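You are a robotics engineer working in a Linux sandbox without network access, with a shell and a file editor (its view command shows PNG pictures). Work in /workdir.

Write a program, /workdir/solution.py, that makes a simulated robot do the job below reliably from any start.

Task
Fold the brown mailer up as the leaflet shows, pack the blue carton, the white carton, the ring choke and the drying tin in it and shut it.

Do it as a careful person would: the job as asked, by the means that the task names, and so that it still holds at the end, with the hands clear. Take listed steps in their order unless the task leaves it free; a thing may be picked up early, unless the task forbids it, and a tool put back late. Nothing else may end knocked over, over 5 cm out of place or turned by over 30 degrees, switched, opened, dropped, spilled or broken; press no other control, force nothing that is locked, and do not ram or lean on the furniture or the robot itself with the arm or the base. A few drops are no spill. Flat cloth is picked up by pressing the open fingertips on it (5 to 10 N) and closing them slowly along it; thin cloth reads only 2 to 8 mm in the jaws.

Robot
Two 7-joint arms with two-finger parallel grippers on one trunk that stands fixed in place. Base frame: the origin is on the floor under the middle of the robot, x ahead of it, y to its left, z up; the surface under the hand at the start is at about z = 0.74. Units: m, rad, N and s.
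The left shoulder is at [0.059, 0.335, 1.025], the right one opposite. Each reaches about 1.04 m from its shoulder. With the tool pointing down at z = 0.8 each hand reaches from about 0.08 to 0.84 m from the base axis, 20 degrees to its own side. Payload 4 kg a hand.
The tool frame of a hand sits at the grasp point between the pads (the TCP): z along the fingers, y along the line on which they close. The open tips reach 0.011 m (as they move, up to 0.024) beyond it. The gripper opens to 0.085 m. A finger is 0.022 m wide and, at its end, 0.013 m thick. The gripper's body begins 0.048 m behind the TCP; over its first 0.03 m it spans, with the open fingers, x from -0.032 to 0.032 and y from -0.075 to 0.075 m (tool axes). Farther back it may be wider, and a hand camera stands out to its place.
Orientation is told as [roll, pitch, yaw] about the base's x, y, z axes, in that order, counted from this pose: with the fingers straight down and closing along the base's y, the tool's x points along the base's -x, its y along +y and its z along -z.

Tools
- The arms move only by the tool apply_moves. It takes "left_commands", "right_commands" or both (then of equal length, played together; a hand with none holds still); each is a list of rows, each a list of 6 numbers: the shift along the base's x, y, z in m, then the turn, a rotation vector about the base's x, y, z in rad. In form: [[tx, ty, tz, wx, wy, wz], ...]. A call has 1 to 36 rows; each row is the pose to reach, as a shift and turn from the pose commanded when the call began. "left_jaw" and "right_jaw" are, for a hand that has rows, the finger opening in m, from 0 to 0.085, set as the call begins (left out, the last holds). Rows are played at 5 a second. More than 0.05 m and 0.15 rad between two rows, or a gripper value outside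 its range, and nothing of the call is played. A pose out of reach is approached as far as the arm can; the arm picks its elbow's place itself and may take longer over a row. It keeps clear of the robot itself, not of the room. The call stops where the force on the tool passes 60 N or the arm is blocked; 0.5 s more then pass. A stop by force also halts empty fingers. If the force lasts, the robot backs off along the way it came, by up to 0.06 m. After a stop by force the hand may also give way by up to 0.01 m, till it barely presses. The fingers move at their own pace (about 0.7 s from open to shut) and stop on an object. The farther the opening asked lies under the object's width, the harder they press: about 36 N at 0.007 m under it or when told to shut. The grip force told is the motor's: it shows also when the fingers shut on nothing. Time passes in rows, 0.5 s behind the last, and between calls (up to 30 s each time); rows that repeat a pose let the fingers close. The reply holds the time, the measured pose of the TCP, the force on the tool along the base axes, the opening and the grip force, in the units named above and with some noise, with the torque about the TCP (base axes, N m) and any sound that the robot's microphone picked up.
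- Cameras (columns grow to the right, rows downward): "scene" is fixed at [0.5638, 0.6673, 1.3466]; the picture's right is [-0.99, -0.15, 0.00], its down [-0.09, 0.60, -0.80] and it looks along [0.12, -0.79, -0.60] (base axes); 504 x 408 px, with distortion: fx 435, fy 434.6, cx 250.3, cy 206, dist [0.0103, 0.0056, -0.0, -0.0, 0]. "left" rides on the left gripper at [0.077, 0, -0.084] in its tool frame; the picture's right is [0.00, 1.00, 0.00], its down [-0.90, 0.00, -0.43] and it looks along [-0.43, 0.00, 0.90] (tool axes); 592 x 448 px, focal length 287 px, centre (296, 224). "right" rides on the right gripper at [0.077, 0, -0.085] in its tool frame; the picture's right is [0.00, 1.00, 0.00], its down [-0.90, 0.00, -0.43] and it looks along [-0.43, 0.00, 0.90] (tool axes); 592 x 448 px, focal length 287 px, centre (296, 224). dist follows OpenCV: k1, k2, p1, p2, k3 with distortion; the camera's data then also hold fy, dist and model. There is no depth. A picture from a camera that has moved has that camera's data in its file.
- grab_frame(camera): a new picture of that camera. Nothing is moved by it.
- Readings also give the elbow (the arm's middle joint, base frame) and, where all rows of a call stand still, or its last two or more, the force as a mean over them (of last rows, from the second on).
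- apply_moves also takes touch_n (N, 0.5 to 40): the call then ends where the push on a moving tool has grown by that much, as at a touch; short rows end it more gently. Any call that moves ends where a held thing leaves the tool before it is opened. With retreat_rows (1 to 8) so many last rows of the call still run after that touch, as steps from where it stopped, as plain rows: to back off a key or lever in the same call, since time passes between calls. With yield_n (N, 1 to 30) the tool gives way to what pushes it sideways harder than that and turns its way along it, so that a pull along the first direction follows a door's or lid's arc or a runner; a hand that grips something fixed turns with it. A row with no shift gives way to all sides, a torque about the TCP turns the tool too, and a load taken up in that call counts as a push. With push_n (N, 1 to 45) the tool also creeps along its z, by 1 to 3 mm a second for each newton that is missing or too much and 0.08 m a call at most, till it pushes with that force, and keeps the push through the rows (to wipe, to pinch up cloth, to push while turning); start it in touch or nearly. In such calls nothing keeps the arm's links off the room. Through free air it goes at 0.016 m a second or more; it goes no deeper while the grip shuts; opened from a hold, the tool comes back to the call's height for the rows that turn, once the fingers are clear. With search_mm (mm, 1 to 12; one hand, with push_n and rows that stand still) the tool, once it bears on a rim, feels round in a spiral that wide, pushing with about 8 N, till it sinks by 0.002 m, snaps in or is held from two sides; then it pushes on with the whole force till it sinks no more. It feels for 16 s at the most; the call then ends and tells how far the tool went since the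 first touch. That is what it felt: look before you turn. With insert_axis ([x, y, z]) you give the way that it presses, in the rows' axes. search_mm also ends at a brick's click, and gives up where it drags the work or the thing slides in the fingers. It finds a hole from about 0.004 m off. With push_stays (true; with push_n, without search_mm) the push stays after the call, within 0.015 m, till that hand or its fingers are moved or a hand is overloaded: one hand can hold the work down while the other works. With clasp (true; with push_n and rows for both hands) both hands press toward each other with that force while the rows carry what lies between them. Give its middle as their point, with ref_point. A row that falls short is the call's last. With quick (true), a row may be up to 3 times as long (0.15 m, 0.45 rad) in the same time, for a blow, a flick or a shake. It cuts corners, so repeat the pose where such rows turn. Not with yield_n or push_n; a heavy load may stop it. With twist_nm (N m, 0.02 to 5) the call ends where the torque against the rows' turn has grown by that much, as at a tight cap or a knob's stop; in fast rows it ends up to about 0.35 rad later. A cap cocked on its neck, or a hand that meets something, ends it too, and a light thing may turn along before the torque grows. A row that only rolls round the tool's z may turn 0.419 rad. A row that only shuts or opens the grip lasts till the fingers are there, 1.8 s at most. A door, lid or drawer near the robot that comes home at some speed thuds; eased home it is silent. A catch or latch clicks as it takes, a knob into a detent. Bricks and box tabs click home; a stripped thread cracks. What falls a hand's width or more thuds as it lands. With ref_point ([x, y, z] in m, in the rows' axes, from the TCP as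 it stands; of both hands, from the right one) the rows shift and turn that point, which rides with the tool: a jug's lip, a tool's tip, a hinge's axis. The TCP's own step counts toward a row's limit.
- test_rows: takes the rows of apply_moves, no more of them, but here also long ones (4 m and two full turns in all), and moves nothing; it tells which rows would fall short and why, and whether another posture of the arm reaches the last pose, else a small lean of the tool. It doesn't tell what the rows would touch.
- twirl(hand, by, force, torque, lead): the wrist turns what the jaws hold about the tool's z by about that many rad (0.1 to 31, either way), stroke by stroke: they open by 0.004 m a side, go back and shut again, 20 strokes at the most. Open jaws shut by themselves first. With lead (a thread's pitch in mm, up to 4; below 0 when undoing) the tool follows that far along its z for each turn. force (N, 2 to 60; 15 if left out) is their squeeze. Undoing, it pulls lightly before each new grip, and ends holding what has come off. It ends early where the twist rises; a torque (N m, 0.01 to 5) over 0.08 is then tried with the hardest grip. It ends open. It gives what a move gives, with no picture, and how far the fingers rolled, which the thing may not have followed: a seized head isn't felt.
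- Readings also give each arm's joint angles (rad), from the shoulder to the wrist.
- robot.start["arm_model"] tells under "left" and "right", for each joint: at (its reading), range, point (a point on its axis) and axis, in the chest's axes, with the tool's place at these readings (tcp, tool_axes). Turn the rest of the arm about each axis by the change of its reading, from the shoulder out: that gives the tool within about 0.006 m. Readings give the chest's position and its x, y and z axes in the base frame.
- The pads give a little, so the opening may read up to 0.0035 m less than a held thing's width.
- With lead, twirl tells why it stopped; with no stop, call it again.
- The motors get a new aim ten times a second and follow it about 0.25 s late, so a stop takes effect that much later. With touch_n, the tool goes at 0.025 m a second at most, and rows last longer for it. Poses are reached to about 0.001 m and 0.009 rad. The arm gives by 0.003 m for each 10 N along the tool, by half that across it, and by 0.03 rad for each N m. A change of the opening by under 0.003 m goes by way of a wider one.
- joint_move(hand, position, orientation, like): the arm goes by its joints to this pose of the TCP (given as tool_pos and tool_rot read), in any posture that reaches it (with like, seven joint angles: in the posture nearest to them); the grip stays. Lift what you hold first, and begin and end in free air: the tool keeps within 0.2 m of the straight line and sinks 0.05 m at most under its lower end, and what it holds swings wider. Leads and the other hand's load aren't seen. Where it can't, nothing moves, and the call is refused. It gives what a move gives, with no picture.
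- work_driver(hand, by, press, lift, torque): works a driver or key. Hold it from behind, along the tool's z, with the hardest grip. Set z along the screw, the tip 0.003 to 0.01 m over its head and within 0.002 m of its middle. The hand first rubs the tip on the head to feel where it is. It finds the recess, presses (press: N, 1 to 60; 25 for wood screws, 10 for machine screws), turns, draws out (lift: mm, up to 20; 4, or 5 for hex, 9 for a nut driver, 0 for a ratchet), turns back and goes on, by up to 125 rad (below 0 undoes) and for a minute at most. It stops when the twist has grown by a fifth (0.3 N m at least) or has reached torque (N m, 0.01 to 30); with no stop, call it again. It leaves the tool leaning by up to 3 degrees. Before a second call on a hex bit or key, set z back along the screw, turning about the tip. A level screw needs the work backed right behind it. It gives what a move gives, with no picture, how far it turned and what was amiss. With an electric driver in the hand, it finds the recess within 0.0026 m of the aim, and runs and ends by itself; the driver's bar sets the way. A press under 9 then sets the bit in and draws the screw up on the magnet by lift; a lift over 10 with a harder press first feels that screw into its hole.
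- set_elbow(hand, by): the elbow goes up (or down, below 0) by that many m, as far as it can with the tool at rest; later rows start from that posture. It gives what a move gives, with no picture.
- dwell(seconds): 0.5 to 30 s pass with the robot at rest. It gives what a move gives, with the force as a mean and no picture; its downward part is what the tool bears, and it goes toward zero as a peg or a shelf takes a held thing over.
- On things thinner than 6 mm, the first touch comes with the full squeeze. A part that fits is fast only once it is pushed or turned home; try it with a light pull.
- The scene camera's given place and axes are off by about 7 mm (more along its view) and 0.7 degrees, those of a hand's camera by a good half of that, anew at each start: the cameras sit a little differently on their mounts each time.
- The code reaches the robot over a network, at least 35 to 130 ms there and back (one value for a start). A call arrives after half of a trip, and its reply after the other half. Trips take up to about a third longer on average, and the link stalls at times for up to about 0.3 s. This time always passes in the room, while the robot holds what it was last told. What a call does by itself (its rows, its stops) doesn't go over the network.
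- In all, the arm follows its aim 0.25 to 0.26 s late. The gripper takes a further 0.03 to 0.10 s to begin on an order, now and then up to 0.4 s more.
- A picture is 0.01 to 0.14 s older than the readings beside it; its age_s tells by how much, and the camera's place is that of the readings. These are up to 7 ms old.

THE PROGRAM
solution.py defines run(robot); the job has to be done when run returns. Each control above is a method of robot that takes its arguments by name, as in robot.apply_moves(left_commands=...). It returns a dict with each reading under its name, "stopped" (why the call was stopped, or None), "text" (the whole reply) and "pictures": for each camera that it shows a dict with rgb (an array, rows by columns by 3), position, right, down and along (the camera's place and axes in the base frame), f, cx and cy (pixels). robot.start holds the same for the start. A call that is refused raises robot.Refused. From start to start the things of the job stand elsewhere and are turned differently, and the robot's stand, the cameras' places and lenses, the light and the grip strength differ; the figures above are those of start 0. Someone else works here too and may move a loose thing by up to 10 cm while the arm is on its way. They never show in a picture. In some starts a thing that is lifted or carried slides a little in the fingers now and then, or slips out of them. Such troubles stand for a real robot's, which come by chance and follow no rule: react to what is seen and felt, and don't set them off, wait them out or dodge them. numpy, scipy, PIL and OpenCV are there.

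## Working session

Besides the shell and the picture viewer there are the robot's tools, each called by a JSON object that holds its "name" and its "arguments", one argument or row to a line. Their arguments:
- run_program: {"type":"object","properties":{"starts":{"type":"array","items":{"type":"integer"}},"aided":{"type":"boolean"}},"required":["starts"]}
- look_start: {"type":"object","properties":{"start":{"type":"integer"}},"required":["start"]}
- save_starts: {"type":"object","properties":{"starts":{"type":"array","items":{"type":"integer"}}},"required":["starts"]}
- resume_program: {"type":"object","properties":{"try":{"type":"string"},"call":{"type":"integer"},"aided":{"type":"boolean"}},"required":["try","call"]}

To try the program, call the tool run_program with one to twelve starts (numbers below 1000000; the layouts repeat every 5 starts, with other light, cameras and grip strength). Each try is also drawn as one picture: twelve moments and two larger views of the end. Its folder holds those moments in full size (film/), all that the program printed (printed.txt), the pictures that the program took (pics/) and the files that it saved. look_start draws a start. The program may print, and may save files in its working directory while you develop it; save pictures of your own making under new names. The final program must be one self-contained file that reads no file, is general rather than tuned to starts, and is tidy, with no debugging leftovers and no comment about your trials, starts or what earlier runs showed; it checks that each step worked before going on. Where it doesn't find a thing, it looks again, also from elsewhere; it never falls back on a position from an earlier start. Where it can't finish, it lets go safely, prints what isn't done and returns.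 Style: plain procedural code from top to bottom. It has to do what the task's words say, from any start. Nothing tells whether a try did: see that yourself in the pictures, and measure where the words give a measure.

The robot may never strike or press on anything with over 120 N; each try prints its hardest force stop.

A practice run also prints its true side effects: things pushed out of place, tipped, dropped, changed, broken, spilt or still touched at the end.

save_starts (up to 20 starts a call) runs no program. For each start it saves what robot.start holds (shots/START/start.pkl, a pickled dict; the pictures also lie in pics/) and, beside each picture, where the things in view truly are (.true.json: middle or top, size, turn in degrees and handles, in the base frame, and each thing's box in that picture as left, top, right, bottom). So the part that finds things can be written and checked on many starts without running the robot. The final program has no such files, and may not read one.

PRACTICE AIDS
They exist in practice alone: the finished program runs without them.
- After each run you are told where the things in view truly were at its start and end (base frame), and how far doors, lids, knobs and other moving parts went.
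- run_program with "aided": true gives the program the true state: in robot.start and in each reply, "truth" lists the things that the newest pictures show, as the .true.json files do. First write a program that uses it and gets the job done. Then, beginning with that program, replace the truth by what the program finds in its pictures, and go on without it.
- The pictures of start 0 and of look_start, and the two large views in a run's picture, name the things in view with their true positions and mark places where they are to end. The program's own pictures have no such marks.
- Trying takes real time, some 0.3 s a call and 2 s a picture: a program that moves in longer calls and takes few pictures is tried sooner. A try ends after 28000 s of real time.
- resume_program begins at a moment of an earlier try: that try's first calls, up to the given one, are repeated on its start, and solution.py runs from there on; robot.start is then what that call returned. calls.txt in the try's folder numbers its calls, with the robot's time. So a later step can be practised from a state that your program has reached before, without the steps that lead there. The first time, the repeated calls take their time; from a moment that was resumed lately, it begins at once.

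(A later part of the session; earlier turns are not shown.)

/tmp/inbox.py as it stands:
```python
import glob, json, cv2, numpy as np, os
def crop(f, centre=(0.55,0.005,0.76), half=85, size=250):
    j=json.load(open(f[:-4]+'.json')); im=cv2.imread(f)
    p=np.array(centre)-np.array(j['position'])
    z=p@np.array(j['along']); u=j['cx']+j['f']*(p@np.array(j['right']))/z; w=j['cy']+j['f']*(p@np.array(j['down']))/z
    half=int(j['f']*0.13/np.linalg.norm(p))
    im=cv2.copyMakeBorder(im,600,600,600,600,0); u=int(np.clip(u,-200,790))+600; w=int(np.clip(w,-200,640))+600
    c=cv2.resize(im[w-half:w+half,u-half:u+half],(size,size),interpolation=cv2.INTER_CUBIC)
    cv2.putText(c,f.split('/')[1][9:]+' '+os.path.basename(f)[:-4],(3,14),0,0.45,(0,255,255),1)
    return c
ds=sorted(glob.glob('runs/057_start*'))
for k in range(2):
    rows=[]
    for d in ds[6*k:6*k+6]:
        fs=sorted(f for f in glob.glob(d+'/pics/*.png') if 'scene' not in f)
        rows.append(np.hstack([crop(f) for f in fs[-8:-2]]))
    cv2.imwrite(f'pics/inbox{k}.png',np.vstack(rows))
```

View /workdir/pics/inbox0.png

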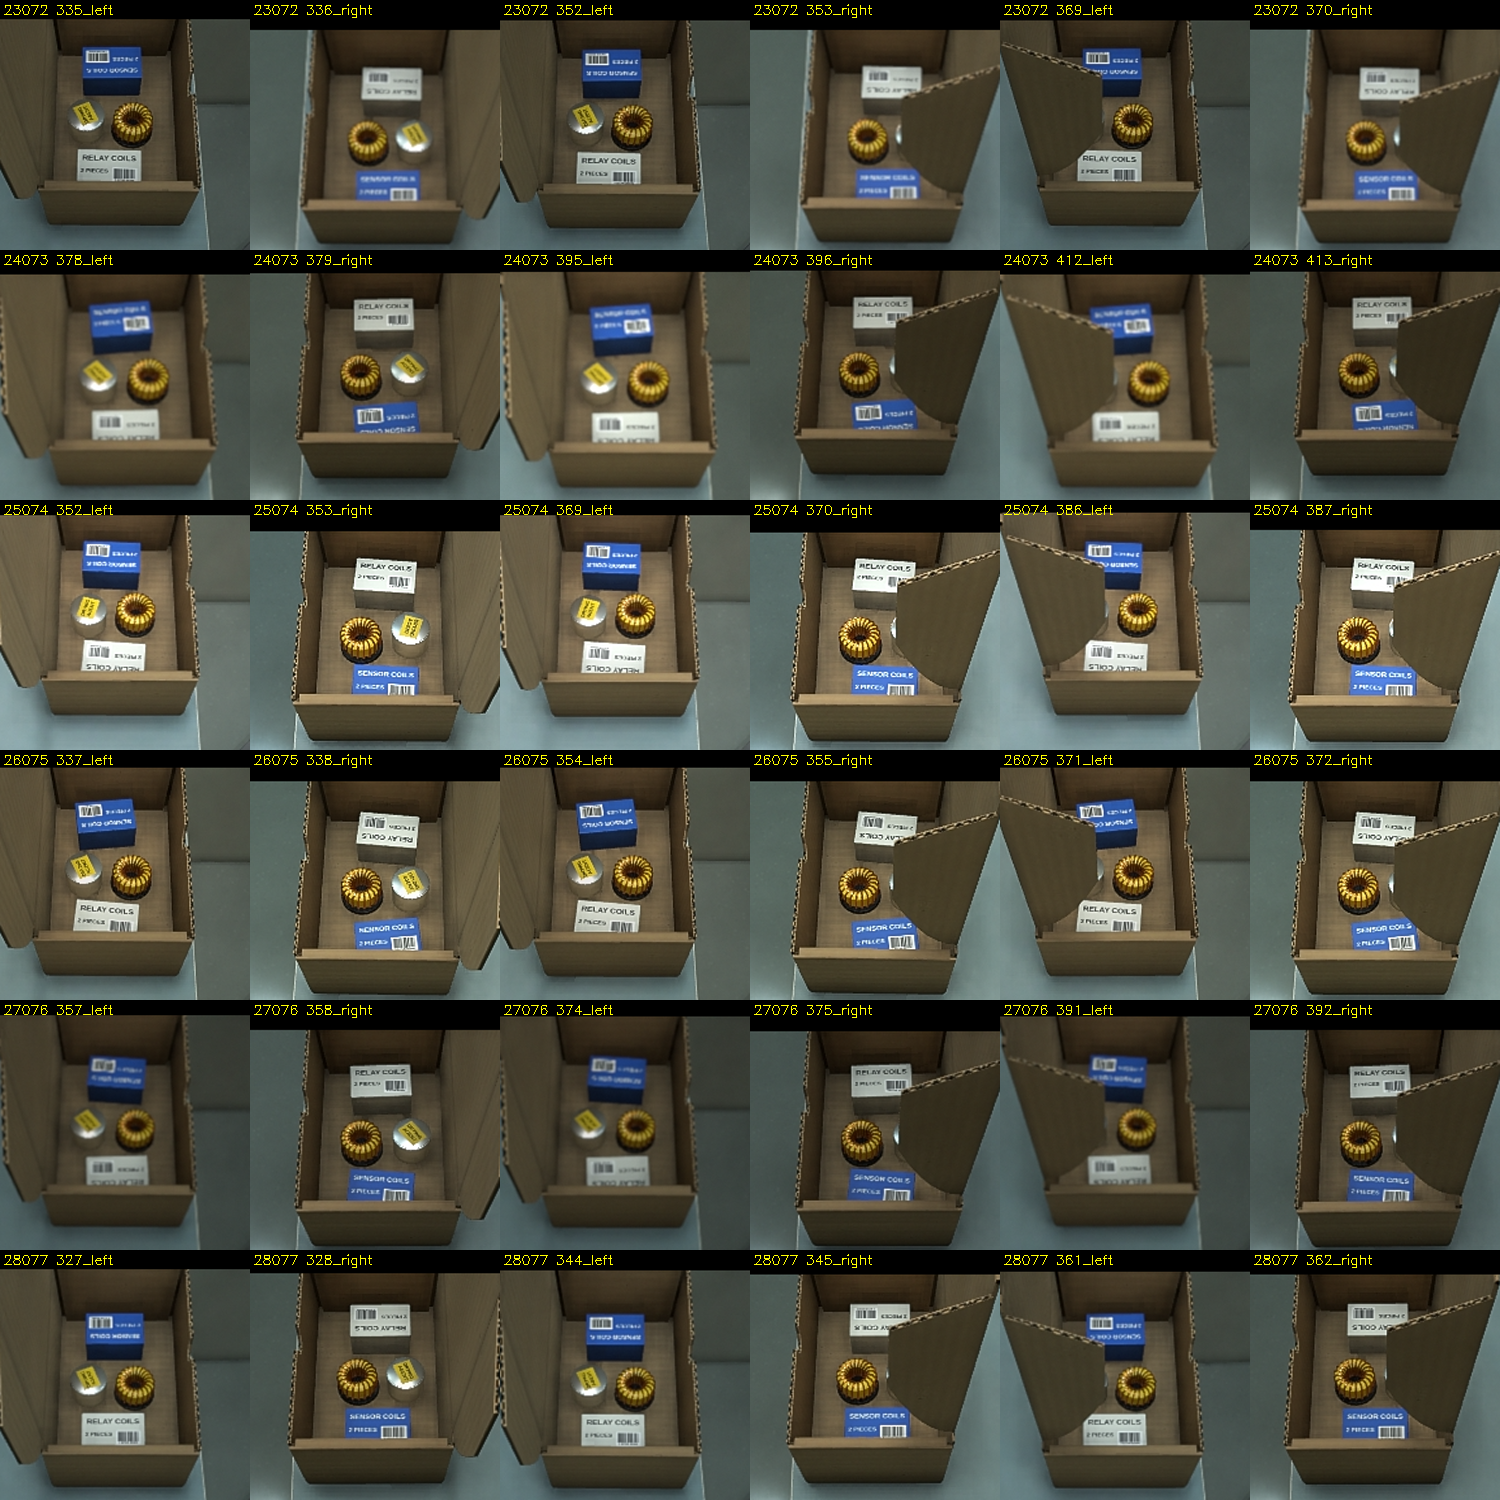

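View /workdir/pics/inbox1.png

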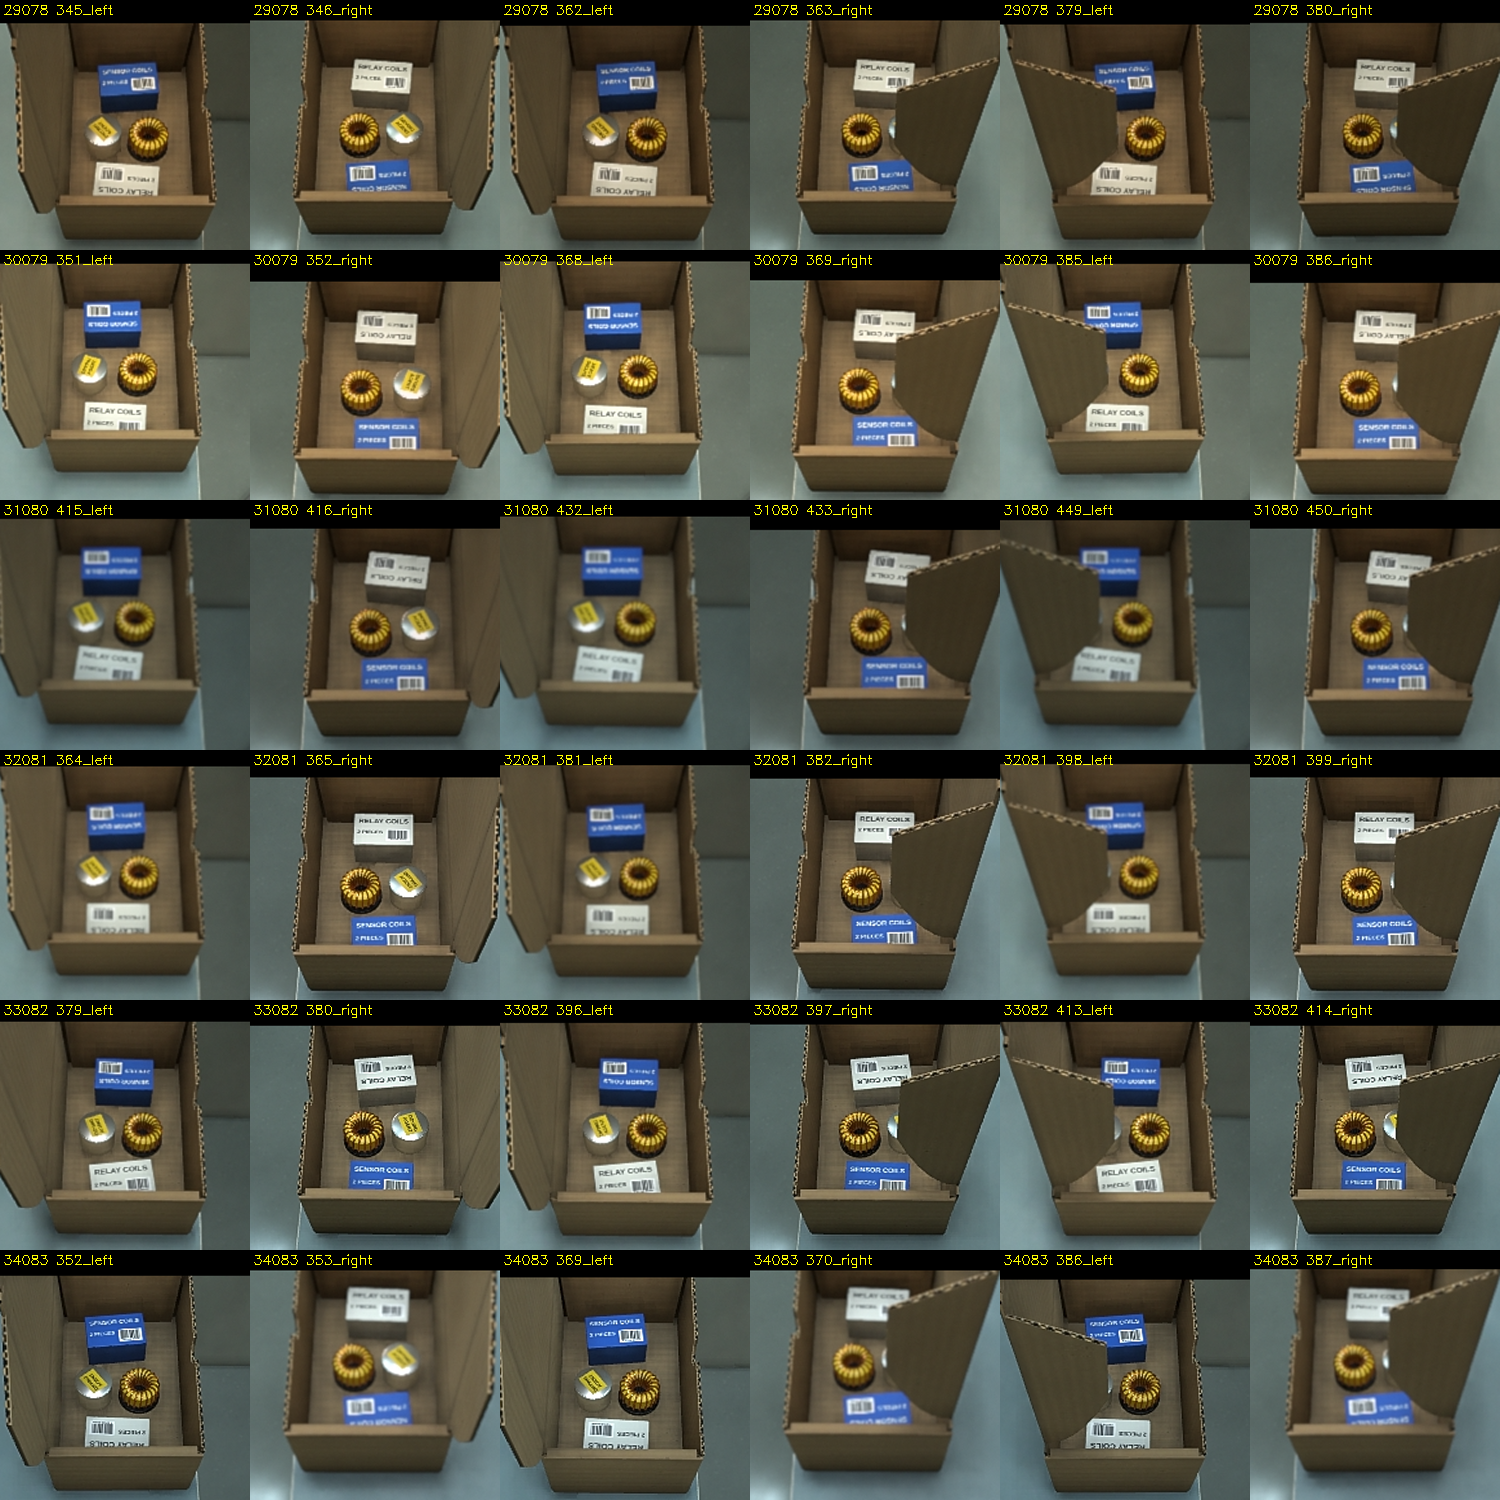

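```bash
cd /workdir && cat >> /tmp/inbox.py <<'E'
ims=[]
for d in ds:
    fs=sorted(f for f in glob.glob(d+'/pics/*.png') if 'scene' not in f)
    ims+= [crop(f,centre=(0.55,0.005,0.78)) for f in fs[-2:]]
cv2.imwrite('pics/shut.png',np.vstack([np.hstack(ims[i:i+6]) for i in range(0,24,6)]))
E
python3 /tmp/inbox.py; grep -nE 'open\(|pickle|truth|imwrite|np\.save|json|^import|^from' solution.py; python3 -m py_compile solution.py && echo compiles
```

```text
8:import contextlib
9:import itertools
10:import math
11:import re
13:import cv2
14:import numpy as np
15:from scipy.optimize import minimize
16:from scipy.spatial.transform import Rotation
compiles
```

View /workdir/pics/shut.png

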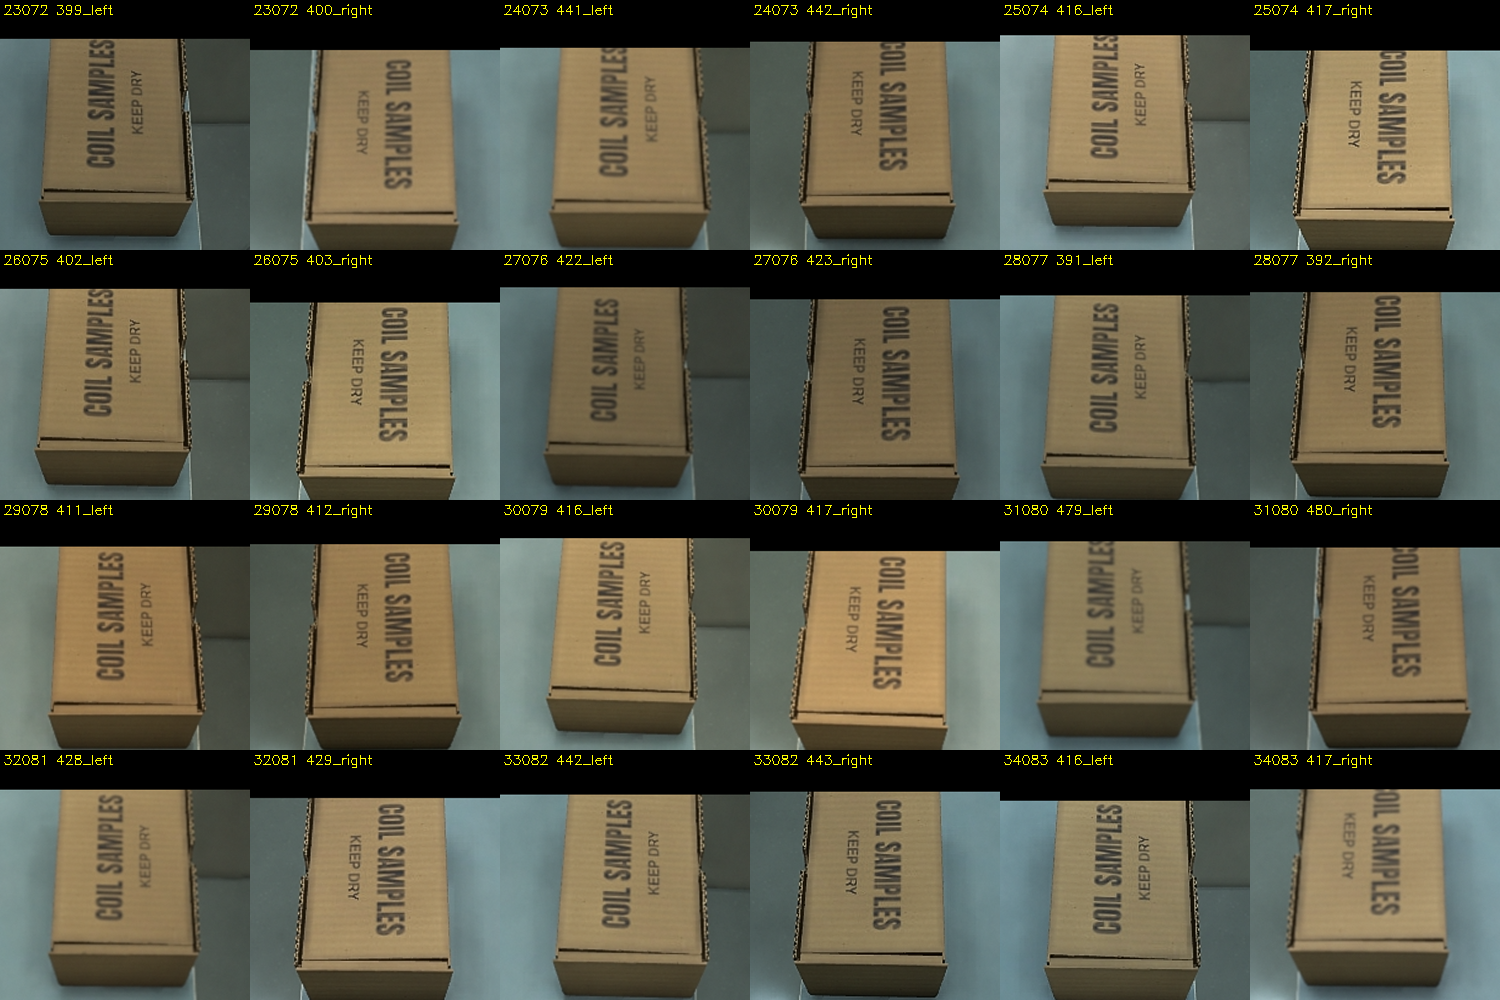

